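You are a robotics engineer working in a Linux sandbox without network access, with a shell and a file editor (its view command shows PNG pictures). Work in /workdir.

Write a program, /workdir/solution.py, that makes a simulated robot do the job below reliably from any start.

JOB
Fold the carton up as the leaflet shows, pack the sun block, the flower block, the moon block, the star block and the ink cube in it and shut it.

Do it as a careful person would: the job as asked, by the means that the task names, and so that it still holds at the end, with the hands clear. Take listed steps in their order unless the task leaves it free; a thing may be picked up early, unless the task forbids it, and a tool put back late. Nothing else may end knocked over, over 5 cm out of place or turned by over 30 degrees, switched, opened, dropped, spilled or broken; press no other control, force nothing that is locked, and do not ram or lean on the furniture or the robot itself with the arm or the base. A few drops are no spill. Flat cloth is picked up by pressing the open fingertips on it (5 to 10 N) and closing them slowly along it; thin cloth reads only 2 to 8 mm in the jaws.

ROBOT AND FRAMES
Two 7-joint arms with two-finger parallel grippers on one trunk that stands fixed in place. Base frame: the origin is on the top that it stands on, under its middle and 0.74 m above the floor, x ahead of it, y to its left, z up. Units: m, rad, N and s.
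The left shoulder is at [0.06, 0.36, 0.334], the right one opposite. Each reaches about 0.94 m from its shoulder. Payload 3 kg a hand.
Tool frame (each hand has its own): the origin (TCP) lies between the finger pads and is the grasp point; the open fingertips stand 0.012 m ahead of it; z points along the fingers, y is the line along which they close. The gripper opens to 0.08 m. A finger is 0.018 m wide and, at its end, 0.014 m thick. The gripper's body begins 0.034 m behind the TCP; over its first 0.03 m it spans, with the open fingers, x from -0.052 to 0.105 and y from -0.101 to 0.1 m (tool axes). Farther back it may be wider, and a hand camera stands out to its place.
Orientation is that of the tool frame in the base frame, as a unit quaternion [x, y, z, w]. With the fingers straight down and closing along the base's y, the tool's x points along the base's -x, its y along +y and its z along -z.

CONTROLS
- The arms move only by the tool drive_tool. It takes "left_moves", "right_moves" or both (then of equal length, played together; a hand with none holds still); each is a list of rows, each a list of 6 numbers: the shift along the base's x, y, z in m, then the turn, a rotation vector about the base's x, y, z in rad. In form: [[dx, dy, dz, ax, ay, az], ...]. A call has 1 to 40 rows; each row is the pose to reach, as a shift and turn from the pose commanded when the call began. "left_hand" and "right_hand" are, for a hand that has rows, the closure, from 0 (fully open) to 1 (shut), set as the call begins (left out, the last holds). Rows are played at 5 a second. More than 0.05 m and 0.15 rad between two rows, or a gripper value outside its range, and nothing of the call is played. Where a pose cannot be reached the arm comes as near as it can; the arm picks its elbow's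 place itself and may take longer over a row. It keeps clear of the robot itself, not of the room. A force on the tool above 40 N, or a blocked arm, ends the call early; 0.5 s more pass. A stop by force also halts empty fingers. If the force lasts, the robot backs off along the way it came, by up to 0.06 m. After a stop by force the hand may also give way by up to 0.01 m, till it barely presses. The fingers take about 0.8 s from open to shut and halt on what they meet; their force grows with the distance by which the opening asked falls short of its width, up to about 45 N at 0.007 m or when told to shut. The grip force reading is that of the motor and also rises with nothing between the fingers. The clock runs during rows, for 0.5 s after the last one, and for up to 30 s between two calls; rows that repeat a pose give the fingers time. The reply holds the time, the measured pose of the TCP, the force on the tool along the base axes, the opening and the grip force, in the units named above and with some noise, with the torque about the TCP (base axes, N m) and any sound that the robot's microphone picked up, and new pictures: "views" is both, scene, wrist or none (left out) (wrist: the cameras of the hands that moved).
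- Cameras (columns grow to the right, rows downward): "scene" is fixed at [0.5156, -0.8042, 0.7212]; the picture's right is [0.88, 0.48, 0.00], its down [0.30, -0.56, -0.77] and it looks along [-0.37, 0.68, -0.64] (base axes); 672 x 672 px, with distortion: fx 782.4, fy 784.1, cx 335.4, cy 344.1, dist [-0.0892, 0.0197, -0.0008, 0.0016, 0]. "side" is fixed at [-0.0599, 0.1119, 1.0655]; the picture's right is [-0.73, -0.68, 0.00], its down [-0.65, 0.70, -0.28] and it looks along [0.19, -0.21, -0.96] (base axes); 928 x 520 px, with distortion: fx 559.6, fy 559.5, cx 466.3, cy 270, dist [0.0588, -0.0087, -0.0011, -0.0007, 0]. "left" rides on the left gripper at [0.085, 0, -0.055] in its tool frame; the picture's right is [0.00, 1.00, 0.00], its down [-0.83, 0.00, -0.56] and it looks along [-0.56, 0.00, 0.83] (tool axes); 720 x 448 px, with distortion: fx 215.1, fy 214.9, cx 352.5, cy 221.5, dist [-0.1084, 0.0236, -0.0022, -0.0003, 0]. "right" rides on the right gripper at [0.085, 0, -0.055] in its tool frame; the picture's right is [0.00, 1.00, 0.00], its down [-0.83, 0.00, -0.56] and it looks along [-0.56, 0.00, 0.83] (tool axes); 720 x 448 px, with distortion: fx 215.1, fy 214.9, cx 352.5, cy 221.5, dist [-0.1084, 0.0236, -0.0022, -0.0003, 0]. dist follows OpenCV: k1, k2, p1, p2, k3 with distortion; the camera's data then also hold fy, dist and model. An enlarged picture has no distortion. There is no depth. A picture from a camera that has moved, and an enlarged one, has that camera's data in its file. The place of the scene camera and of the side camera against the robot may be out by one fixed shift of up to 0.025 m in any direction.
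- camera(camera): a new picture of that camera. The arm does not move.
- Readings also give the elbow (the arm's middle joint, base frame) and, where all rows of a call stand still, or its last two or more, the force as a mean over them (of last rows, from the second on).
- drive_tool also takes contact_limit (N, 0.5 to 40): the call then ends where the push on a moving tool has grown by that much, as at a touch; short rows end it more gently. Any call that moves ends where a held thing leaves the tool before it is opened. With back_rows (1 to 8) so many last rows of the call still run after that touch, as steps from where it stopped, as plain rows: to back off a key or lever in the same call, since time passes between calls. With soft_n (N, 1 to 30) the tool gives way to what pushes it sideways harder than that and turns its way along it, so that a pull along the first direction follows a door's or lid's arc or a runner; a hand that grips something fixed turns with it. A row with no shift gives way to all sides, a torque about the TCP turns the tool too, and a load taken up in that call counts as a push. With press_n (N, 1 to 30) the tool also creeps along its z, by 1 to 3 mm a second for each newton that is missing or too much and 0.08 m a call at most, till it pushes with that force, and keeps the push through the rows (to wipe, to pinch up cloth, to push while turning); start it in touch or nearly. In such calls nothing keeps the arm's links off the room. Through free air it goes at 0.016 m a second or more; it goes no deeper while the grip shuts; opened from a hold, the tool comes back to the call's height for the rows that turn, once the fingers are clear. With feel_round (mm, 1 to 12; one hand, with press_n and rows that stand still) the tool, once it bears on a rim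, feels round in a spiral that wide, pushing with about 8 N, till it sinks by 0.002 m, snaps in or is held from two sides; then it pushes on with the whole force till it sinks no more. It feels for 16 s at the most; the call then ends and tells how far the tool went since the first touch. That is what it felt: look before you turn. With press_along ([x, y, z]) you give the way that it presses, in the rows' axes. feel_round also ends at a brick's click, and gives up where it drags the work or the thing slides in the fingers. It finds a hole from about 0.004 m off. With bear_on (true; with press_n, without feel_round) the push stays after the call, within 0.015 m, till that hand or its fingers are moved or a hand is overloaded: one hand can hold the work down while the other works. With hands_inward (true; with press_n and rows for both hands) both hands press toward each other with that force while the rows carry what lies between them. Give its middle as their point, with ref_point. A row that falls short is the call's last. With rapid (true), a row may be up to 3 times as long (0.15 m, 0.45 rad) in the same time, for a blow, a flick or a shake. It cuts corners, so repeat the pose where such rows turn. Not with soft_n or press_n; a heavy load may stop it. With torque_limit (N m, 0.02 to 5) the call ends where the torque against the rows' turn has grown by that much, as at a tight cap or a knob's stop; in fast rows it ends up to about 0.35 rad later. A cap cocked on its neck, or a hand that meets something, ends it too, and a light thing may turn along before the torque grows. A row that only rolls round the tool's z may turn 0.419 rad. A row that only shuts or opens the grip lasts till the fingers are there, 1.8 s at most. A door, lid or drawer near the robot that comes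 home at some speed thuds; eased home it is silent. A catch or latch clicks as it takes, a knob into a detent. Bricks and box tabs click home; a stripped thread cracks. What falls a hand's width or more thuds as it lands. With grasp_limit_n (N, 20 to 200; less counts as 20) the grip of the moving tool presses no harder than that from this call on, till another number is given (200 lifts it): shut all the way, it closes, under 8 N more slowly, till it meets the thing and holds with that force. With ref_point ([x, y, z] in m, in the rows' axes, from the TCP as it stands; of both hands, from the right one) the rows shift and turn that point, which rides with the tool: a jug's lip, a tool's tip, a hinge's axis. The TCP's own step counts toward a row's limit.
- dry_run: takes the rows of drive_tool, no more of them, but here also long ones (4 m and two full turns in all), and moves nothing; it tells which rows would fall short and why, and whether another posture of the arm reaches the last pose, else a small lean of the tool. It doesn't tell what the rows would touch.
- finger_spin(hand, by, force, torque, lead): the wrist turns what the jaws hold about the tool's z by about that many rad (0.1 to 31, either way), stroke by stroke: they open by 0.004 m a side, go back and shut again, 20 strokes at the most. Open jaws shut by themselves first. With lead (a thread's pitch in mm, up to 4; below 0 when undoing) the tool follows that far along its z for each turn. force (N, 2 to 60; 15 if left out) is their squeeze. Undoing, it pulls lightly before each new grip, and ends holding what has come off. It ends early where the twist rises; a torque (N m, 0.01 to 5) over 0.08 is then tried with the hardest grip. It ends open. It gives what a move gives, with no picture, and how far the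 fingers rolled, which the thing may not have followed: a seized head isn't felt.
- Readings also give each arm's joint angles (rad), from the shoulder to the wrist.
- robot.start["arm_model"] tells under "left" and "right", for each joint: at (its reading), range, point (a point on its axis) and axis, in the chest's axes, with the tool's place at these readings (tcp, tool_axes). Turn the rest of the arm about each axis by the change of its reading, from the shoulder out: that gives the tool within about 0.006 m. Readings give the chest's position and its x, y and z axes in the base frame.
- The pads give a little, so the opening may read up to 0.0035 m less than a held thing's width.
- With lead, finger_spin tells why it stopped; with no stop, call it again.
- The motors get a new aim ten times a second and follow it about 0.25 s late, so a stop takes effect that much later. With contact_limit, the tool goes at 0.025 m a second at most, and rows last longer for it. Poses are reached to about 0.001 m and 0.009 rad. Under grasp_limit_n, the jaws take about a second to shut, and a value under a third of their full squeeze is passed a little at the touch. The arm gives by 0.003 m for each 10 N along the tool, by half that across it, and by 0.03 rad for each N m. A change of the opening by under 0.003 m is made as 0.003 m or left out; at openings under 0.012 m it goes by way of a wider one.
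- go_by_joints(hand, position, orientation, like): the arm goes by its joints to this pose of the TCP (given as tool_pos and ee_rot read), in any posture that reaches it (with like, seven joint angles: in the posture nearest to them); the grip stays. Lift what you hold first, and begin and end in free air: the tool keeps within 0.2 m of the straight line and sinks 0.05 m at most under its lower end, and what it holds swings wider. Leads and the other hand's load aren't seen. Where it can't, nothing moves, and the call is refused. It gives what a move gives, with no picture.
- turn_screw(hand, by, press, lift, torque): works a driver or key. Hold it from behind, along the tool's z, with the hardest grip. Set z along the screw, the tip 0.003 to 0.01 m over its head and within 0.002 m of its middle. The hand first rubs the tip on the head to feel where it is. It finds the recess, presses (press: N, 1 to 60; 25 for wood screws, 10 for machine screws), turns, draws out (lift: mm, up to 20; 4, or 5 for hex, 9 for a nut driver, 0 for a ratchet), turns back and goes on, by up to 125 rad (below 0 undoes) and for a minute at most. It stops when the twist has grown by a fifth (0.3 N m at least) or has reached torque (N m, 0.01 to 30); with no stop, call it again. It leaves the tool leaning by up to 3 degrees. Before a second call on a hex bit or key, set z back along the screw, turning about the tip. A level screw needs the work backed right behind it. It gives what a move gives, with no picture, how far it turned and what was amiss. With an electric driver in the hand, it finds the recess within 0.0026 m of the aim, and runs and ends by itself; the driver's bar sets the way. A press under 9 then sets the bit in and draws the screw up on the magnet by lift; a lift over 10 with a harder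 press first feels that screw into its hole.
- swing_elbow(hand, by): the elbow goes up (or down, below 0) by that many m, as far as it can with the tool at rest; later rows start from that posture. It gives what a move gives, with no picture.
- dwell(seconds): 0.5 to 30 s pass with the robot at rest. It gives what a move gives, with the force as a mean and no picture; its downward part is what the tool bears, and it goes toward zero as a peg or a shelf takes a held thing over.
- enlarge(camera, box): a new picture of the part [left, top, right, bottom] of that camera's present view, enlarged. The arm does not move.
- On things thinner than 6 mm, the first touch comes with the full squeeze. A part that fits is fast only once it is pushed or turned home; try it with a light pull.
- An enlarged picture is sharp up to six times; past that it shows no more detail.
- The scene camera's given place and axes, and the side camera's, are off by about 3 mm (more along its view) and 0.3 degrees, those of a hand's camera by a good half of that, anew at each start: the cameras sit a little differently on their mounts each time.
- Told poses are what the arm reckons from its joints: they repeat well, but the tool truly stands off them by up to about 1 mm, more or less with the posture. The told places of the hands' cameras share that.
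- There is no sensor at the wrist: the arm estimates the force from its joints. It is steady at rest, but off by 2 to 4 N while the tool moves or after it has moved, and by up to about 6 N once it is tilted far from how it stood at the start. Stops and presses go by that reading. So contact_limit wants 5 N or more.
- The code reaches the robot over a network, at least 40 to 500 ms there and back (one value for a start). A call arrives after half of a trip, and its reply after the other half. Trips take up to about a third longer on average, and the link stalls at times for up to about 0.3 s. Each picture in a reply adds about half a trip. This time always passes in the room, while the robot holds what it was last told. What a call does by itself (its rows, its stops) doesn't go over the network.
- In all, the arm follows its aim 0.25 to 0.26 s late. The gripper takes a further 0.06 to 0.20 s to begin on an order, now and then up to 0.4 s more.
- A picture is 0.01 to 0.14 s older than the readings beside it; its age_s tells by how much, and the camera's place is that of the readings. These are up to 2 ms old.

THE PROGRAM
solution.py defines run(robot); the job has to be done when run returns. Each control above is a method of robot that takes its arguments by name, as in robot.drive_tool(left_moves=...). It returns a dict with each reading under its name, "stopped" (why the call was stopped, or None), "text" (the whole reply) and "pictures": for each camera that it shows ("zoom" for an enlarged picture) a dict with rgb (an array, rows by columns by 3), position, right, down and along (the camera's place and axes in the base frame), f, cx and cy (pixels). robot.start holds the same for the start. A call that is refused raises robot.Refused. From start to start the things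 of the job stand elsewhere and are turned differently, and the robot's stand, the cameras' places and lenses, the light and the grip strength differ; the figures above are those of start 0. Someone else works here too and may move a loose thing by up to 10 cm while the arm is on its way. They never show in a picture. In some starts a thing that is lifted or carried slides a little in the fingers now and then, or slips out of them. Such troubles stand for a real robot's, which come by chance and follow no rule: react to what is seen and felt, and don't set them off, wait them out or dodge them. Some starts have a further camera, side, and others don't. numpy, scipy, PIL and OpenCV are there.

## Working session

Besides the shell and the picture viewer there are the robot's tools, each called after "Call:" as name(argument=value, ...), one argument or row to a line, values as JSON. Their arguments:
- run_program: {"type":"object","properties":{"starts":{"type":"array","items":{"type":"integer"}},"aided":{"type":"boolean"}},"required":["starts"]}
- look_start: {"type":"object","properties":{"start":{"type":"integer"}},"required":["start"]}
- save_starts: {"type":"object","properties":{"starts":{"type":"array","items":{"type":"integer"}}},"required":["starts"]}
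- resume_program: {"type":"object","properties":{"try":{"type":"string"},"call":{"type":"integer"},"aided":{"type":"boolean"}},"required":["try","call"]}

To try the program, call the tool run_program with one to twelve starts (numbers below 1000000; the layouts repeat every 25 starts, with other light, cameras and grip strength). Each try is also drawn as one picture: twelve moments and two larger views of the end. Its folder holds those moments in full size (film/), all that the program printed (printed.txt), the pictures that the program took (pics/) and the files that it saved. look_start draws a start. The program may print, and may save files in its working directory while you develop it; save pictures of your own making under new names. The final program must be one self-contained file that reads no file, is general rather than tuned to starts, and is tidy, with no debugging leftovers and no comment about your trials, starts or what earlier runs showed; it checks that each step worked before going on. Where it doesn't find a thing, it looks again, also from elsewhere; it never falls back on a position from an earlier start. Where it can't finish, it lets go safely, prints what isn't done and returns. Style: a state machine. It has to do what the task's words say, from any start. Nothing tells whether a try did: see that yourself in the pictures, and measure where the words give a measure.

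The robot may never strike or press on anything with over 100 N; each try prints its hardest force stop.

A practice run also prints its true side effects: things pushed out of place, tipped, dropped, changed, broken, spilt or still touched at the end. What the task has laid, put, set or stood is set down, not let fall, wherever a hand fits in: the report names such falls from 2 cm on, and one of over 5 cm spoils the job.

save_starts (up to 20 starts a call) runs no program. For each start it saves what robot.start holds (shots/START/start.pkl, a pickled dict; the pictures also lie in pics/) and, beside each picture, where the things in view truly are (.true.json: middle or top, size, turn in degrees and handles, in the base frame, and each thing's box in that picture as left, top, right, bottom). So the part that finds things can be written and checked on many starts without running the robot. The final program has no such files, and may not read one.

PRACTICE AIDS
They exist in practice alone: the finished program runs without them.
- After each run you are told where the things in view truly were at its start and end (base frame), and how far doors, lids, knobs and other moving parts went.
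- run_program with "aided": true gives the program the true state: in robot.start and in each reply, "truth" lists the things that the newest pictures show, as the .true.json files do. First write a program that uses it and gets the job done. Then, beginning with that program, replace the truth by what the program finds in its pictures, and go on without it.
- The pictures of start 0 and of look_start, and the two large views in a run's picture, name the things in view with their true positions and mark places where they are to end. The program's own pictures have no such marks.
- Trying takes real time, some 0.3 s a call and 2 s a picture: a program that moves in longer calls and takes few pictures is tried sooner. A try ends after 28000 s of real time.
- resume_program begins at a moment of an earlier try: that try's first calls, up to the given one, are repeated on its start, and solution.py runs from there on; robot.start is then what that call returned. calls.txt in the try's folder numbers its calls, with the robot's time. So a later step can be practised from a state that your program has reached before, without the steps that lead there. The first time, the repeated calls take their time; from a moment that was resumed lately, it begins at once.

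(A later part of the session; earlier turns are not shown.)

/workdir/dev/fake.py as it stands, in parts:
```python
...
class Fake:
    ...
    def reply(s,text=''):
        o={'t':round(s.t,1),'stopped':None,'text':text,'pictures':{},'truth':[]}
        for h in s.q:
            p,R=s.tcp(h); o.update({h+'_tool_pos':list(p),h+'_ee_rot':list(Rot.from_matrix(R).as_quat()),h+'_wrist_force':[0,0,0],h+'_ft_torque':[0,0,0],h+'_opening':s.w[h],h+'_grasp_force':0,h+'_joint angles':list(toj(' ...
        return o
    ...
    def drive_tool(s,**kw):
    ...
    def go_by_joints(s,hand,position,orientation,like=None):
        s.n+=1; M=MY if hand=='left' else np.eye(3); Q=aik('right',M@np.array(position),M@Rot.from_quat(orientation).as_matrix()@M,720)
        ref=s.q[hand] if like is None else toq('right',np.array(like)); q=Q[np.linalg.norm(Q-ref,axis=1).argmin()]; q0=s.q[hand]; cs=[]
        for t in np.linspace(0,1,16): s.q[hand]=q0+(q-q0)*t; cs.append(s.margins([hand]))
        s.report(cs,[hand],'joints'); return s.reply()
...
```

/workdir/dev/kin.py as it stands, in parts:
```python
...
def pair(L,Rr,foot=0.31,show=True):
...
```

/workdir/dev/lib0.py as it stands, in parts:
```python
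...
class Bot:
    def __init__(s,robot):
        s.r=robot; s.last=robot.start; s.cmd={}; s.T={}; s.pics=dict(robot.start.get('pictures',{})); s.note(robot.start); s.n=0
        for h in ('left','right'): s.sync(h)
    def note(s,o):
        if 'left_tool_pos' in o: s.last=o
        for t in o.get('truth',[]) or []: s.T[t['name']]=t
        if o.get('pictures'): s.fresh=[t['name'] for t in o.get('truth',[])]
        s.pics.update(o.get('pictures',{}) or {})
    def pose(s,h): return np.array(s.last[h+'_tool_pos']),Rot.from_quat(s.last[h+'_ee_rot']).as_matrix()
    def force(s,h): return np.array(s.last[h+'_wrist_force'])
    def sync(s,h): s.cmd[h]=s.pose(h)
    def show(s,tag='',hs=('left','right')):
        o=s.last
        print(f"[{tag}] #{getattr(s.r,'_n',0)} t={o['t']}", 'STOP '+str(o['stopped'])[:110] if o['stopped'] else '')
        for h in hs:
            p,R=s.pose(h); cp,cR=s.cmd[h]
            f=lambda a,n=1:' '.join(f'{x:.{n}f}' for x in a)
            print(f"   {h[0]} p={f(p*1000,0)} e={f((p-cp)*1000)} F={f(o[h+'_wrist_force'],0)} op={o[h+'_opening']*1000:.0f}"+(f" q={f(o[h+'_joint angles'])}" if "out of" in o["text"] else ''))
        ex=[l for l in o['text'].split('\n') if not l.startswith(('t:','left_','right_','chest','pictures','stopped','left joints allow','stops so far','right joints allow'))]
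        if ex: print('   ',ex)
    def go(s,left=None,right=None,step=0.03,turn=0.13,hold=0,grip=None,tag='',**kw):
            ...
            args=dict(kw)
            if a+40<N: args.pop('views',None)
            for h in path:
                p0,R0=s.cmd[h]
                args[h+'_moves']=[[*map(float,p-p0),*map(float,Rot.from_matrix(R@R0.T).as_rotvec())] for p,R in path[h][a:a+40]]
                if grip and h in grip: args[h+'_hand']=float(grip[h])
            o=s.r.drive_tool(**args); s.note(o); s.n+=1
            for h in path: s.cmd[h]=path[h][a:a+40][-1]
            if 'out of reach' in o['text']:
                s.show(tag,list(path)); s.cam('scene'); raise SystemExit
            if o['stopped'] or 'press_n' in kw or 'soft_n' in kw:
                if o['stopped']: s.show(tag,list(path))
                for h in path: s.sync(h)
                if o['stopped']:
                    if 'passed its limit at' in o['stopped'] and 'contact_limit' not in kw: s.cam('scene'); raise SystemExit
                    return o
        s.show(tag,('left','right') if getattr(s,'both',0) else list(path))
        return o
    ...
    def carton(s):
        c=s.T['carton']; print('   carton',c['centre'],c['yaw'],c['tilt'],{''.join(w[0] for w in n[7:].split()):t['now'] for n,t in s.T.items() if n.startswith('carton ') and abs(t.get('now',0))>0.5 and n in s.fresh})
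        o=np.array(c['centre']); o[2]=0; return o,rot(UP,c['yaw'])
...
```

View /workdir/v/m.png

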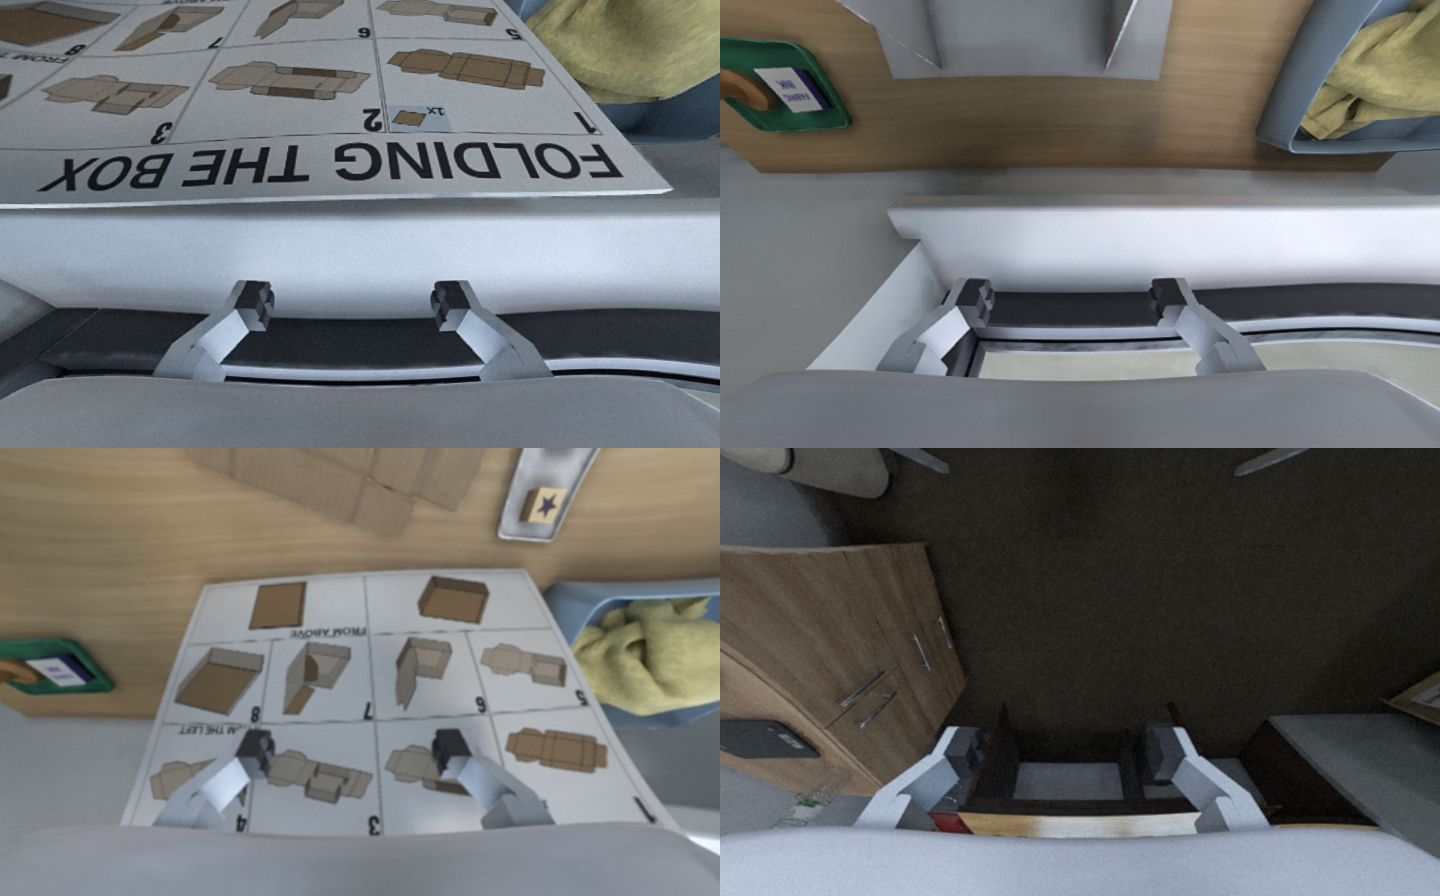

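```bash
mkdir -p /workdir/src; cd /workdir/src; cat > a_base.py <<'E'
"""Folds a mailer carton, packs five blocks in it and shuts it.

Lengths are in mm and angles in degrees. All work is planned with the lid lying
toward the right arm; where it lies the other way, the whole scene is mirrored.

Carton axes: the origin is the middle of the base, v runs toward the lid and u
along the hinges of the front and the back. "Near" is the side wall at +u, which
faces the robot, and "far" is the one at -u.
"""
from collections import Counter, namedtuple

import cv2
import numpy as np
from scipy.spatial.transform import Rotation

UP = np.array([0.0, 0.0, 1.0])
HANDS = ("left", "right")
ARM_BASE = {"left": np.array([60.0, 360.0]), "right": np.array([60.0, -360.0])}
TIP = 13.1          # the fingertips stand this far ahead of the TCP
FINGER = 9.5        # half the width of a finger
FINGER_END = 14.0   # thickness of a finger at its end
FULLY_OPEN = 80.0

Pose = namedtuple("Pose", "position axes")


class Trouble(Exception):
    """A step cannot go on as planned."""


# ---------------------------------------------------------------- geometry

def sin(degrees):
    return np.sin(np.radians(degrees))


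def cos(degrees):
    return np.cos(np.radians(degrees))


def bearing(vector):
    return np.degrees(np.arctan2(vector[1], vector[0]))


def wrapped(degrees, period=360):
    return (degrees + period / 2) % period - period / 2


def turn(axis, degrees):
    axis = np.asarray(axis, float)
    return Rotation.from_rotvec(axis / np.linalg.norm(axis) * np.radians(degrees)).as_matrix()


def down(azimuth, lean=0.0, toward=None):
    """Tool axes with the fingers down and the camera toward an azimuth; the wrist may lean toward another."""
    toward = azimuth if toward is None else toward
    upright = turn(UP, azimuth) @ np.diag([1.0, -1.0, -1.0])
    return turn([-sin(toward), cos(toward), 0], lean) @ upright


def upright(x, y, z, azimuth):
    return Pose(np.array([x, y, z], float), down(azimuth))


def raised(pose, by):
    return Pose(pose.position + by * UP, pose.axes)


class Place(namedtuple("Place", "x y yaw")):
    """Where a thing lies on the table, and with that its own axes u, v, z."""

    @property
    def axes(self):
        return turn(UP, self.yaw)

    def point(self, local):
        return np.asarray(local, float) @ self.axes.T + [self.x, self.y, 0.0]

    def local(self, point):
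        return (np.asarray(point, float) - [self.x, self.y, 0.0]) @ self.axes

    def tool(self, local, azimuth, lean=0.0, toward=None, touch=(0.0, 0.0)):
        """The pose that brings the point `touch` (tool x, y) of the fingertips to a point of the thing."""
        axes = down(self.yaw + azimuth, lean, None if toward is None else self.yaw + toward)
        return Pose(self.point(local) - axes @ [*touch, TIP], axes)

    def near(self, other, distance, angle):
        return np.hypot(self.x - other.x, self.y - other.y) < distance and abs(wrapped(self.yaw - other.yaw)) < angle


# ---------------------------------------------------------------- the robot

class Arms:
    """The robot in mm and degrees, seen in a mirror if `mirrored` is set."""

    REST = {"left": upright(380, 300, 330, 170), "right": upright(350, -480, 330, 170)}
    CLEAR = 180.0   # above this height a hand may swing by its joints

    def __init__(self, robot):
        self.robot = robot
        self.reply = robot.start
        self.mirrored = False
        self.aim = {hand: self.pose(hand) for hand in HANDS}

    def mirror(self):
        self.mirrored = not self.mirrored
        self.aim = {hand: self.pose(hand) for hand in HANDS}

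    def _real(self, hand):
        return HANDS[1 - HANDS.index(hand)] if self.mirrored else hand

    @property
    def _flip(self):
        return np.diag([1.0, -1.0 if self.mirrored else 1.0, 1.0])

    def pose(self, hand):
        name, flip = self._real(hand), self._flip
        axes = Rotation.from_quat(self.reply[name + "_ee_rot"]).as_matrix()
        return Pose(flip @ self.reply[name + "_tool_pos"] * 1000, flip @ axes @ flip)

    def opening(self, hand):
        return self.reply[self._real(hand) + "_opening"] * 1000

    def force(self, hand):
        return self._flip @ self.reply[self._real(hand) + "_wrist_force"]

    def go(self, left=None, right=None, step=30.0, hold=0, opening=None, swivel=7.5, **options):
        """Moves one hand or both in straight lines through a pose or a list of poses.

        A row is `step` long and turns by `swivel` at the most, and `hold` rows stand still at the end.
        Returns False if a contact_limit ended the move.
        """
        ways = {hand: way if isinstance(way, list) else [way]
                for hand, way in zip(HANDS, (left, right)) if way is not None}
        rows = self._rows(ways, step, swivel)
        rows += rows[-1:] * hold
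        flip = self._flip
        while rows:
            batch, rows = rows[:40], rows[40:]
            call = dict(options)
            for hand in ways:
                start = self.aim[hand]
                call[self._real(hand) + "_moves"] = [
                    [*(flip @ (row[hand].position - start.position) / 1000).tolist(),
                     *Rotation.from_matrix(flip @ row[hand].axes @ start.axes.T @ flip).as_rotvec().tolist()]
                    for row in batch]
                if opening and hand in opening:
                    call[self._real(hand) + "_hand"] = 1 - float(opening[hand]) / FULLY_OPEN
            self.reply = self.robot.drive_tool(**call)
            stopped, short = self.reply["stopped"], "out of reach" in self.reply["text"]
            self.aim.update({hand: self.pose(hand) for hand in ways} if stopped or short else batch[-1])
            if short:
                raise Trouble("a pose was out of reach")
            if stopped and "left the tool" in stopped:
                return self.go(**{hand: way[-1] for hand, way in ways.items()}, step=step, hold=hold)
            if stopped and "contact_limit" in options:
                return False
            if stopped:
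                raise Trouble(stopped)
        return True

    def _rows(self, ways, step, swivel):
        rows, last = [], {hand: self.aim[hand] for hand in ways}
        for index in range(max(map(len, ways.values()))):
            goal = {hand: way[min(index, len(way) - 1)] for hand, way in ways.items()}
            shift = {hand: goal[hand].position - last[hand].position for hand in ways}
            twist = {hand: Rotation.from_matrix(goal[hand].axes @ last[hand].axes.T).as_rotvec() for hand in ways}
            count = max(1, *(np.linalg.norm(shift[hand]) / step for hand in ways),
                        *(np.degrees(np.linalg.norm(twist[hand])) / swivel for hand in ways))
            for share in np.linspace(0, 1, int(np.ceil(count - 1e-6)) + 1)[1:]:
                rows.append({hand: Pose(last[hand].position + share * shift[hand],
                                        Rotation.from_rotvec(share * twist[hand]).as_matrix() @ last[hand].axes)
                             for hand in ways})
            last = goal
        return rows

    def move(self, hand, way, opening=None, **options):
        return self.go(**{hand: way}, opening=None if opening is None else {hand: opening}, **options)

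    def jaws(self, hand, opening):
        """Sets the fingers, waits for them and returns the opening that they reached."""
        self.move(hand, self.aim[hand], opening, hold=4)
        return self.opening(hand)

    def swing(self, hand, pose, like=None):
        """Goes to a pose in free air by the joints, in the plainest posture unless another is given."""
        if like is None:
            side = 1 if hand == "right" else -1
            heading = bearing(pose.position[:2] - ARM_BASE[hand])
            roll = wrapped(side * (heading - bearing(pose.axes[:, 0]) + 180) + 45) - 45
            like = [np.radians(side * heading), 0, 0, 2.4, 0, 0.8, np.radians(roll)]
        flip = self._flip
        self.reply = self.robot.go_by_joints(
            hand=self._real(hand), position=(flip @ pose.position / 1000).tolist(),
            orientation=Rotation.from_matrix(flip @ pose.axes @ flip).as_quat().tolist(), like=list(map(float, like)))
        if self.reply["stopped"]:
            self.aim[hand] = self.pose(hand)
            raise Trouble(self.reply["stopped"])
        self.aim[hand] = pose

    def rise(self, hand, height=CLEAR):
        lack = height - self.aim[hand].position[2]
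        if lack > 5:
            self.move(hand, raised(self.aim[hand], lack), step=40)

    def arrive(self, hand, pose, opening=None, like=None):
        """Comes down to a pose from above."""
        self.rise(hand)
        self.swing(hand, raised(pose, max(0.0, self.CLEAR - pose.position[2])), like)
        self.move(hand, pose, opening, hold=2)

    def rest(self, *hands):
        for hand in hands:
            if np.linalg.norm(self.aim[hand].position - self.REST[hand].position) > 5:
                self.rise(hand)
                self.swing(hand, self.REST[hand])

    def wait(self, seconds):
        self.reply = self.robot.dwell(seconds=seconds)

    def picture(self, hand, points=None):
        """A picture of a hand's camera, enlarged on some points if they are given."""
        name = self._real(hand)
        if points is None:
            return View(self.robot.camera(camera=name)["pictures"][name], self._flip)
        whole = View(self.robot.start["pictures"][name], self._flip, self.pose(hand))
        height, width = whole.rgb.shape[:2]
        pixels = np.clip(whole.project(points), 0, [width, height])
        low, high = pixels.min(0), pixels.max(0)
        half = np.array([width, height]) / 2 * max(0.2, *((high - low) / [width, height]))
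        middle = np.clip((low + high) / 2, half, [width, height] - half)
        box = np.r_[middle - half, middle + half].round().astype(int).tolist()
        return View(self.robot.enlarge(camera=name, box=box)["pictures"]["zoom"], self._flip)


E
cat > b_view.py <<'E'
# ---------------------------------------------------------------- pictures

class View:
    """A picture and the camera that took it."""

    MOUNT = np.array([[85.0, 0.0, -55.0], [0.0, 1.0, 0.0], [-0.828, 0.0, -0.561], [-0.561, 0.0, 0.828]])

    def __init__(self, picture, flip, pose=None):
        """With a tool pose, the camera is taken to ride on a hand at that pose."""
        self.rgb = picture["rgb"]
        self.focal = np.array([picture["f"], picture.get("fy", picture["f"])])
        self.centre = np.array([picture["cx"], picture["cy"]])
        self.distortion = picture.get("dist", np.zeros(5))
        if pose is None:
            self.position = flip @ picture["position"] * 1000
            self.axes = flip @ np.array([picture[key] for key in ("right", "down", "along")]).T
        else:
            self.position = pose.position + pose.axes @ self.MOUNT[0]
            self.axes = pose.axes @ flip @ self.MOUNT[1:].T

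    def project(self, points):
        """Pixels of points; those behind the camera or far to its side land outside the picture."""
        seen = (np.asarray(points, float) - self.position) @ self.axes
        depth = np.maximum(seen[..., 2], 0.35 * np.hypot(seen[..., 0], seen[..., 1]) + 1e-6)
        x, y = seen[..., 0] / depth, seen[..., 1] / depth
        k1, k2, p1, p2, k3 = self.distortion
        r2 = x * x + y * y
        gain = 1 + r2 * (k1 + r2 * (k2 + r2 * k3))
        bent = np.stack([x * gain + 2 * p1 * x * y + p2 * (r2 + 2 * x * x),
                         y * gain + 2 * p2 * x * y + p1 * (r2 + 2 * y * y)], -1)
        return bent * self.focal + self.centre


E
cat > d_steps.py <<'E'
# ---------------------------------------------------------------- the job

SIDES_PLACE = Place(252, -120, 180)
EARS_PLACE = Place(275, -20, 180)
FRONT_PLACE = Place(262, -30, 180)
ROLL_PLACE = Place(265, -70, 180)
WINGS_PLACE = Place(252, 55, 180)
ROCK_PLACE = Place(255, -40, 185)
PACK_PLACE = Place(280, -45, 195)
TRAY_ASIDE = Place(190, 210, 0)
LEAFLET_ASIDE_X = 435.0
SPOTS = ((-28, -28), (28, -28), (-28, 8), (28, 8), (0, 44))
NEAR, FAR = 1, -1
SIDE_HAND = {NEAR: "left", FAR: "right"}
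SQUEEZE_POSTURE = {"left": [1.7, 0.3, -0.1, 2.3, 0.2, 0.6, 1.3], "right": [-0.2, 0.2, 0.7, 2.8, 0, 0.4, 0.5]}
CREASE_TIME = 10.0  # seconds for which a fold is held beyond its angle

Pair = namedtuple("Pair", "hinge length v opening lean overfold")
SIDE_PAIR = Pair(SIDE_HINGE, WALL, 20, 48, 0, 141)
WING_PAIR = Pair(WING_HINGE, WING, 200, 16, 4, 162)


class Hands:
    """The moves that fold and pack the carton. Each acts on the carton where it was last seen."""

    def __init__(self, arms, carton):
        self.arms = arms
        self.carton = carton

    def at(self, *args, **kwargs):
        return self.carton.place.tool(*args, **kwargs)

    def pinch(self, hand, least, most):
        if not least < self.arms.jaws(hand, 0) < most:
            raise Trouble("the fingers missed what they were to hold")

    # -- making room

    def slide_leaflet(self, now, goal):
        """Takes the leaflet by its top edge and slides it over the table."""
        def grip(place, short=0.0):
            reach = LEAFLET_SLOPE - 20 + short
            return place.tool((reach * sin(LEAFLET_LEAN) + 2, 0, reach * cos(LEAFLET_LEAN)), 270, LEAFLET_LEAN, 0)

        arms = self.arms
        arms.arrive("right", raised(grip(now, 60), 30), 40)
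        if not arms.go(right=[grip(now, 40), grip(now)], step=8, contact_limit=6):
            raise Trouble("the fingers met the leaflet too early")
        self.pinch("right", 0.3, 10)
        arms.go(right=grip(goal), step=10, swivel=2, hold=1)
        arms.jaws("right", 40)
        arms.go(right=[grip(goal, 40), raised(grip(goal, 60), 30)], step=15)

    def slide_tray(self, now, goal, blocks):
        """Takes the tray by its rim, between the blocks, and slides it over the table."""
        taken = [now.local([block.x, block.y, 0])[:2] for block in blocks]
        along = max(range(-40, 100, 5), key=lambda u: min(
            [45, *(np.linalg.norm(spot - [u, -TRAY[1] / 2 + 8]) for spot in taken)]) - abs(u - 30) / 20)

        def grip(place, z=5.5):
            return place.tool((along, -TRAY[1] / 2 + 1.5, z), 0)

        arms = self.arms
        arms.arrive("right", grip(now, 32), 18)
        if not arms.go(right=grip(now), step=5, contact_limit=6):
            raise Trouble("the fingers met something on the tray")
        self.pinch("right", 0.3, 10)
        arms.go(right=grip(goal), step=8, swivel=2, hold=1)
        arms.jaws("right", 18)

    def drag_blank(self, goal):
        """Presses on the flat blank and drags it toward a place; it creeps, so the fingers go farther."""
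        now, arms = self.carton.place, self.arms
        spot = (-45, -70, 0)
        shift, twist = goal.point(spot) - now.point(spot), wrapped(goal.yaw - now.yaw)
        share = min(1.3, 110 / np.linalg.norm(shift), 30 / max(abs(twist), 1))
        start = now.tool(spot, 0)
        arms.arrive("left", raised(start, 10), FULLY_OPEN)
        arms.go(left=start, step=2, hold=1)
        arms.go(left=Pose(start.position + share * shift, turn(UP, share * twist) @ start.axes), step=6, swivel=2, hold=1)

    def take_wall(self, v, lean=0, toward=None, z=32):
        """Pinches the far wall with the right hand; returns the grip's pose as a function of place and height."""
        def grip(place, height=z, u=-SIDE_HINGE):
            return place.tool((u, v, height), 90, lean, toward)

        place, slant = self.carton.place, 35 * cos(self.carton.angle["far side"])
        self.arms.arrive("right", grip(place, 70, -SIDE_HINGE - slant), 30)
        if not self.arms.go(right=grip(place, z, -SIDE_HINGE - slant), step=8, contact_limit=8):
            raise Trouble("a finger came down on the side wall")
        self.arms.move("right", grip(place), 0, hold=5)
        if not 0.3 < self.arms.opening("right") < 8:
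            raise Trouble("the fingers missed the side wall")
        return grip

    def carry(self, goal):
        grip = self.take_wall(20)
        self.arms.go(right=grip(goal, 33), step=10, swivel=3, hold=1)
        self.carton.place = goal
        self.arms.jaws("right", 30)

    # -- side walls and lid wings

    def fold_pair(self, pair, goal=None):
        """Folds up two flaps that lie flat opposite each other, one hand at each."""
        arms, edge = self.arms, pair.hinge + pair.length
        table = {NEAR: 0.0, FAR: 0.0}

        def finger(side, u, z, lean=0.0):
            return self.at((side * u, pair.v, z + table[side]), 0, lean, 0 if side == NEAR else 180, (-side * FINGER, 0))

        def both(points, step):
            arms.go(**{hand: [finger(side, *point) for point in points] for side, hand in SIDE_HAND.items()},
                    step=step, hold=1)

        def one(side, points, step):
            arms.move(SIDE_HAND[side], [finger(side, *point) for point in points], step=step, hold=1)

        def span():
            return np.linalg.norm(arms.pose("left").position - arms.pose("right").position)

        def on_edge(angle, bite, lean):
            reach = pair.length - bite
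            return pair.hinge + reach * cos(angle) + 0.7 * sin(angle), max(0.5, reach * sin(angle) - 4.5), lean

        def under(angle, bite):
            return (pair.hinge + pair.length * cos(angle) + 1.5 * sin(angle) - bite,
                    min(pair.length - 9, pair.length * sin(angle) - 10), pair.lean)

        def over(angle):
            reach = pair.length - 10
            return (pair.hinge + reach * cos(angle) + 1.5 * sin(angle), 1.5 + reach * sin(angle) - 1.5 * cos(angle),
                    np.interp(angle, [90, 140], [pair.lean, 15]))

        arms.arrive("left", finger(NEAR, edge - 15, 130), pair.opening, SQUEEZE_POSTURE["left"])
        arms.arrive("right", finger(FAR, edge - 5, 130), pair.opening, SQUEEZE_POSTURE["right"])
        both([(edge + 6, 75), (edge + 6, 6)], 25)
        both([(edge + 6, -2)], 2)
        table = {side: arms.pose(hand).position[2] - TIP for side, hand in SIDE_HAND.items()}

        # Between the fingers the edges centre the blank, and they rise with them.
        both([(edge + 6, 0.3, -3), (edge + 2, 0.3, -3), (edge, 0, -3), (edge - 2, -0.3, -3), (edge - 2, 6, -3)], 3)
        if goal:
            self.carton.place = goal
            arms.go(left=finger(NEAR, edge - 2, 6, -3), right=finger(FAR, edge - 2, 6, -3), step=8, swivel=2, hold=1)
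        both([(edge - 2, 14, -3)], 3)
        flat = span()
        for bite in (6, 8, 10, 12, 13.5):
            both([(edge - bite, 14, -3)], 2)
            if flat - span() > 4:
                break
        else:
            both([(edge - 2, 10, -3), (edge + 6, 4, -3)], 3)
            raise Trouble("the flaps did not give at their creases")

        # Taken anew from lower down, both are creased halfway, so that a finger fits under each.
        arms.wait(2)
        both([(edge - 4, 11, -3), (edge + 2, 7, -3), (edge + 4, 4, -3), (edge + 4, 0.5, -3)], 3)
        both([on_edge(*point) for point in ((8, 2, -3), (12, 4, -3), (18, 6, -3), (24, 6, -3),
                                            (30, 5, -2), (37, 5, 0), (45, 5, 2))], 3)
        arms.wait(2)
        both([on_edge(35, 4, 2), on_edge(28, 2, 2), on_edge(22, 0, 2), on_edge(20, -5, 2),
              (edge + 4, 4, 2), (edge - 2.5, 6, 2)], 5)

        # One after the other is folded well past upright, against the other hand.
        for side in (FAR, NEAR):
            one(side, [under(*point) for point in ((27, 3), (32, 4), (38, 4), (45, 3), (55, 2), (65, 2), (75, 2), (90, 2))], 5)
            one(side, [over(angle) for angle in np.linspace(105, pair.overfold, 6)], 7)
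            arms.wait(CREASE_TIME)
            one(side, [over(angle) for angle in np.linspace(pair.overfold - 15, 95, 5)]
                + [(pair.hinge + 14, pair.length - 9, pair.lean)], 10)
            if side == FAR:
                one(side, [(pair.hinge + 14, 20, 10), (pair.hinge + 14, 8, 18), (pair.hinge + 3, 8, 18)], 7)
        arms.go(left=finger(NEAR, 100, 80), right=finger(FAR, 100, 80, 10))

    # -- ears

    def ear_pose(self, side, end, angle, off=0.0, lift=0.0):
        """Shut fingers against the outside of an ear that stands at an angle; end is -1 in front and 1 behind."""
        along = np.array([-side * sin(angle), end * cos(angle), 0])
        outward = np.array([side * cos(angle), end * sin(angle), 0])
        azimuth = end * side * (angle if side == NEAR else min(angle, 50 if end > 0 else 70))
        back = np.interp(angle, [0, 45, 90], (23, 17, 10) if end > 0 else (12, 6, 0)) if side == NEAR else 0
        lean = 4 * outward - back * along
        axes = down(azimuth, np.linalg.norm(lean), bearing(lean))
        corners = SHUT_FINGERS @ axes.T
        height = 20 - corners[:, 2].min()
        corners = corners[corners[:, 2] + height < 50]
        depth = corners @ outward
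        contact = np.average(corners, 0, np.exp(-depth / 1.5))
        spot = [side * 82, end * 68, height + lift] + (40 - contact @ along) * along + (1.5 + off - depth.min()) * outward
        place = self.carton.place
        return Pose(place.point(spot), place.axes @ axes)

    def fold_ears(self, end, sides):
        """One hand folds the ears of one end while the other holds the blank down at the other end."""
        arms = self.arms
        folder, holder = ("left", "right") if end < 0 else ("right", "left")
        spot = (-30, -end * 155)
        arms.rest(folder)
        arms.arrive(holder, self.at((*spot, 8), -end * 90), FULLY_OPEN)
        arms.move(holder, self.at((*spot, -3), -end * 90), step=2, hold=1)
        for side in sides:
            def pose(angle, **more):
                return self.ear_pose(side, end, angle, **more)

            off = 14 + 75 * max(0.0, cos(self.carton.angle[SIDE_NAME[side]]) - 0.1) + (10 if side == NEAR and end > 0 else 0)
            arms.arrive(folder, pose(0, off=off, lift=42), 0)
            arms.move(folder, pose(0, off=off), step=15)
            arms.move(folder, [pose(angle) for angle in np.linspace(0, 156, 15)], step=10, hold=1)
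            arms.wait(CREASE_TIME)
            arms.move(folder, [pose(angle) for angle in np.linspace(146, 80, 6)]
                      + [pose(75, off=4), pose(75, off=4, lift=42)], step=12)
        if end > 0:
            arms.go(right=[self.at((u, 50, z), 170, 15, 270)
                           for u, z in ((116, 64), (116, 38), (91, 38), (104, 38), (104, 64))], step=12)
        arms.move(holder, raised(arms.aim[holder], 60))

    # -- front wall

    def fold_front(self):
        """Raises the front wall, rolls the inner wall over the ears and presses its tabs home."""
        arms = self.arms

        def under(angle, bite, lean):
            return self.at((-55, -FRONT_HINGE - FRONT_LENGTH * cos(angle) - 1.5 * sin(angle) + 12 * sin(lean) + bite,
                            1.5 + FRONT_LENGTH * sin(angle) - 12 * cos(lean)), -90, lean, -90, (-FINGER, 0))

        def on_inner_wall(u, angle):
            return u, -FRONT_HINGE + 42 * sin(angle) - 1.5 * cos(angle), 50 + 42 * cos(angle) + 1.5 * sin(angle)

        def creasing(angle):
            return self.at(on_inner_wall(-45, angle), -90, 3 + angle / 6, -90, (-FINGER, 0))

        # The right hand lifts the carton a little, so that a left finger gets under the front edge.
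        grip = self.take_wall(42, 20, 90)
        place = self.carton.place = FRONT_PLACE
        arms.go(right=grip(place, 46), step=8, swivel=3, hold=1)
        arms.arrive("left", under(9, -14, 15), 0)
        arms.go(left=under(9, 3.5, 15), step=3, hold=1)
        arms.go(left=[under(13, 4, 15), under(18, 4, 15)], right=[grip(place, 38), grip(place, 29.5)], step=3, hold=1)
        arms.go(left=[under(*point) for point in ((25, 3, 15), (32, 3, 15), (40, 3, 15), (50, 2, 12), (60, 2, 8),
                                                  (70, 1, 5), (75, 1, 4), (80, 1, 3), (85, 1, 3), (90, 0, 3))], step=4, hold=1)
        arms.go(left=[creasing(angle) for angle in (5, 15, 30, 45, 60, 75, 90)], step=5, hold=1)
        arms.wait(5)
        arms.go(left=[creasing(angle) for angle in (70, 50, 30, 10)] + [under(angle, -3, 10) for angle in (80, 65, 50)], step=12)

        # The open left hand pushes the inner wall in with one finger, straddles both walls and shuts.
        self.carton.place = ROLL_PLACE
        gap = 46

        def straddle(v, z, y, lean=12):
            return self.at((10, v, z), 0, lean, -90, (0, -y))

        outside = gap / 2 + FINGER_END
        arms.go(left=straddle(-125, 85, outside, 6), right=self.at((-SIDE_HINGE, 44, 31.5), 90, 26, 90), opening={"left": gap})
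        arms.go(left=[straddle(-108, 78, outside), straddle(-85, 87, outside)]
                + [straddle(*on_inner_wall(0, angle)[1:], outside) for angle in (15, 30, 45, 60, 75)], step=8, hold=1)
        arms.go(left=[straddle(-31, 54, gap / 2), straddle(-30, 44, gap / 2), straddle(-29.5, 30, gap / 2)], step=4, hold=1)
        arms.move("right", self.at((-SIDE_HINGE, 44, 33), 90, 26, 90), 32, hold=3)
        arms.go(right=[self.at((-SIDE_HINGE, 60, 66), 90, 26, 90), self.at((-SIDE_HINGE, 130, 80), 90, 10, 90)])
        for gap, z in ((36, 25), (28, 21), (20, 18), (13, 16)):
            arms.move("left", straddle(-74.4, z, -gap / 2, 0), gap, step=5, hold=2)
        arms.move("left", straddle(-74.4, 16, -4.5, 0), 0, hold=4)
        arms.move("left", straddle(-69, 16, 0, 0), 32, hold=3)
        arms.go(left=straddle(-69, 80, 0, 0))
        self.press_front()

    def press_front(self):
        self.arms.move("left", self.at((0, -68, 70), 0), 0, hold=3)
        self.arms.go(left=self.at((0, -68, 56), 0), step=10)
        self.arms.go(left=self.at((0, -68, 45), 0), step=1.5, hold=3)
        self.arms.go(left=self.at((0, -68, 70), 0))

    # -- back wall and lid flap

    def fold_back(self):
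        """Creases the back wall by rocking the box back onto it, while the lid lies on the table."""
        arms = self.arms
        grip = self.take_wall(-33, 33, 270, 31)
        level, hinge = grip(ROCK_PLACE), ROCK_PLACE.point((0, BACK_HINGE, 1.5))

        def rocked(angle):
            tilt = turn(ROCK_PLACE.axes[:, 0], -angle)
            return Pose(hinge + tilt @ (level.position - hinge), tilt @ level.axes)

        arms.go(right=[rocked(angle) for angle in np.linspace(0, 75, 12)], step=12, hold=2)
        arms.wait(CREASE_TIME)
        arms.go(right=[rocked(angle) for angle in np.linspace(68, 0, 11)], step=15, hold=2)
        arms.go(right=grip(PACK_PLACE), step=10, swivel=3, hold=1)
        self.carton.place = PACK_PLACE
        arms.jaws("right", 28)

    def fold_flap(self):
        """Takes the flap at the end of the raised lid and turns it about its crease."""
        arms = self.arms
        crease = self.carton.flap_crease()
        slope = self.carton.angle["back wall"] + self.carton.angle["lid"] + self.carton.angle["flap"]

        def grip(angle, reach=15):
            return self.at((-25, crease[1] + reach * cos(angle), crease[2] + reach * sin(angle)), 0, 90 - angle, 90)

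        first, last = max(slope, 62), self.carton.angle["back wall"] + self.carton.angle["lid"] + 117
        arms.go(right=[grip(90, 90), grip(first, 65)], opening={"right": FULLY_OPEN})
        arms.go(right=grip(first), step=15)
        self.pinch("right", 0.3, 8)
        arms.go(right=[grip(angle) for angle in np.linspace(first, last, 13)[1:]], swivel=5, hold=1)
        arms.wait(CREASE_TIME)
        arms.go(right=[grip(angle) for angle in np.linspace(last, last - 43, 5)[1:]], swivel=5, hold=1)
        arms.jaws("right", 56)
        arms.go(right=grip(last - 43, 70))

    # -- blocks

    def pack(self, block, spot):
        arms = self.arms
        grip = block.tool((0, 0, 11), 0)
        arms.move("right", raised(grip, 24), 48)
        if not arms.go(right=grip, step=8, contact_limit=8):
            raise Trouble("a finger came down on a block")
        self.pinch("right", 15, 45)
        arms.go(right=[raised(grip, 58), self.at((*spot, 69), 90)], step=20)
        if arms.opening("right") < 15:
            raise Trouble("a block slipped from the fingers")
        arms.go(right=self.at((*spot, 10.5), 90), step=12, hold=1)
        arms.jaws("right", 38)
        arms.go(right=self.at((*spot, 85), 90))

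    # -- lid

    def shut(self):
        """The right hand brings the lid down; the left keeps the box from sliding and then tucks the flap in."""
        arms = self.arms

        def behind(angle, u, gap=0):
            reach = WALL + LID
            return self.at((u, BACK_HINGE + reach * cos(angle) + 11 + gap, reach * sin(angle) - 16.5), 90)

        def on_lid(angle, reach=40, lean=10, u=-20):
            return self.at((u, BACK_HINGE - reach * cos(angle) + 1.5 * sin(angle), 50.4 + reach * sin(angle) + 1.5 * cos(angle)),
                           90, lean, 90, (-FINGER, 0))

        def stop(v, z):
            return self.at((-105, v, z), 270, 12, 270, (-FINGER, 0))

        def tuck(v, z, u=15):
            return self.at((u, v, z), 270, 8, 270, (-FINGER, 0))

        slope = self.carton.angle["back wall"]
        arms.arrive("right", self.at((-45, 100, 170), 90), 44, [-0.5, -0.2, 1.1, 2.8, 0, 0.5, -1.1])
        arms.go(right=[self.at((-45, 250, 160), 90), behind(slope, -40, 14)])
        arms.rest("left")
        arms.swing("left", stop(-60, 160), [0.1, 0.2, 0.5, 2.6, 0, 0.3, -0.5])
        arms.move("left", stop(-82, 62), FULLY_OPEN)
        arms.go(left=[stop(-82, 22), stop(-74.5, 22)], step=10, hold=1)
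        arms.go(right=[behind(angle, np.interp(angle, [60, 80], [-40, -30])) for angle in np.linspace(slope, 88, 7)], step=15, hold=1)
        arms.go(right=[on_lid(*point) for point in ((86, 115, 12, -30), (78, 105, 15, -30), (74, 88, 15, -30), (67, 84, 15, -30),
                                                    (60, 78, 15, -25), (55, 60, 14), (53, 40, 12))], step=10, hold=1)
        arms.go(right=[on_lid(angle) for angle in (47, 42, 35, 30)], step=5, hold=1)
        arms.go(left=[stop(-92, 24), stop(-108, 67)], step=10, hold=1)
        arms.go(right=[on_lid(25), on_lid(20)], step=5, hold=1)
        arms.swing("left", tuck(-108, 70, -20), [1.1, 0.09, 0, 2.9, 0, 0, -0.2])
        arms.move("left", tuck(-95, 67), 64)
        arms.go(left=tuck(-58, 67), step=4, hold=1)
        arms.go(right=[on_lid(angle) for angle in (17, 14, 11)], left=[tuck(-59, z) for z in (63, 60, 58)], step=1.5, hold=1)
        arms.go(left=[tuck(-100, 66), tuck(-115, 80, -10)], step=10)
        arms.go(right=[on_lid(angle) for angle in (8, 4, 0)], step=2, hold=1)
        arms.wait(CREASE_TIME)
        arms.go(right=[on_lid(10), self.at((-25, 90, 120), 90)], step=10)

    def push_box(self, by):
        """Pushes the shut box toward the robot with open fingers against its far wall."""
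        def fingers(u, z=15):
            return self.at((u, 0, z), 0, 15, 180, (FINGER, 0))

        wall = -SIDE_HINGE - 1.5
        self.arms.arrive("right", fingers(wall - 10, 70), FULLY_OPEN)
        self.arms.go(right=fingers(wall - 10), step=15)
        self.arms.go(right=fingers(wall + by), step=6, hold=1)
        self.arms.go(right=[fingers(wall + by - 10), fingers(wall + by - 10, 70)], step=15)


E
```

```text
(no output)
```

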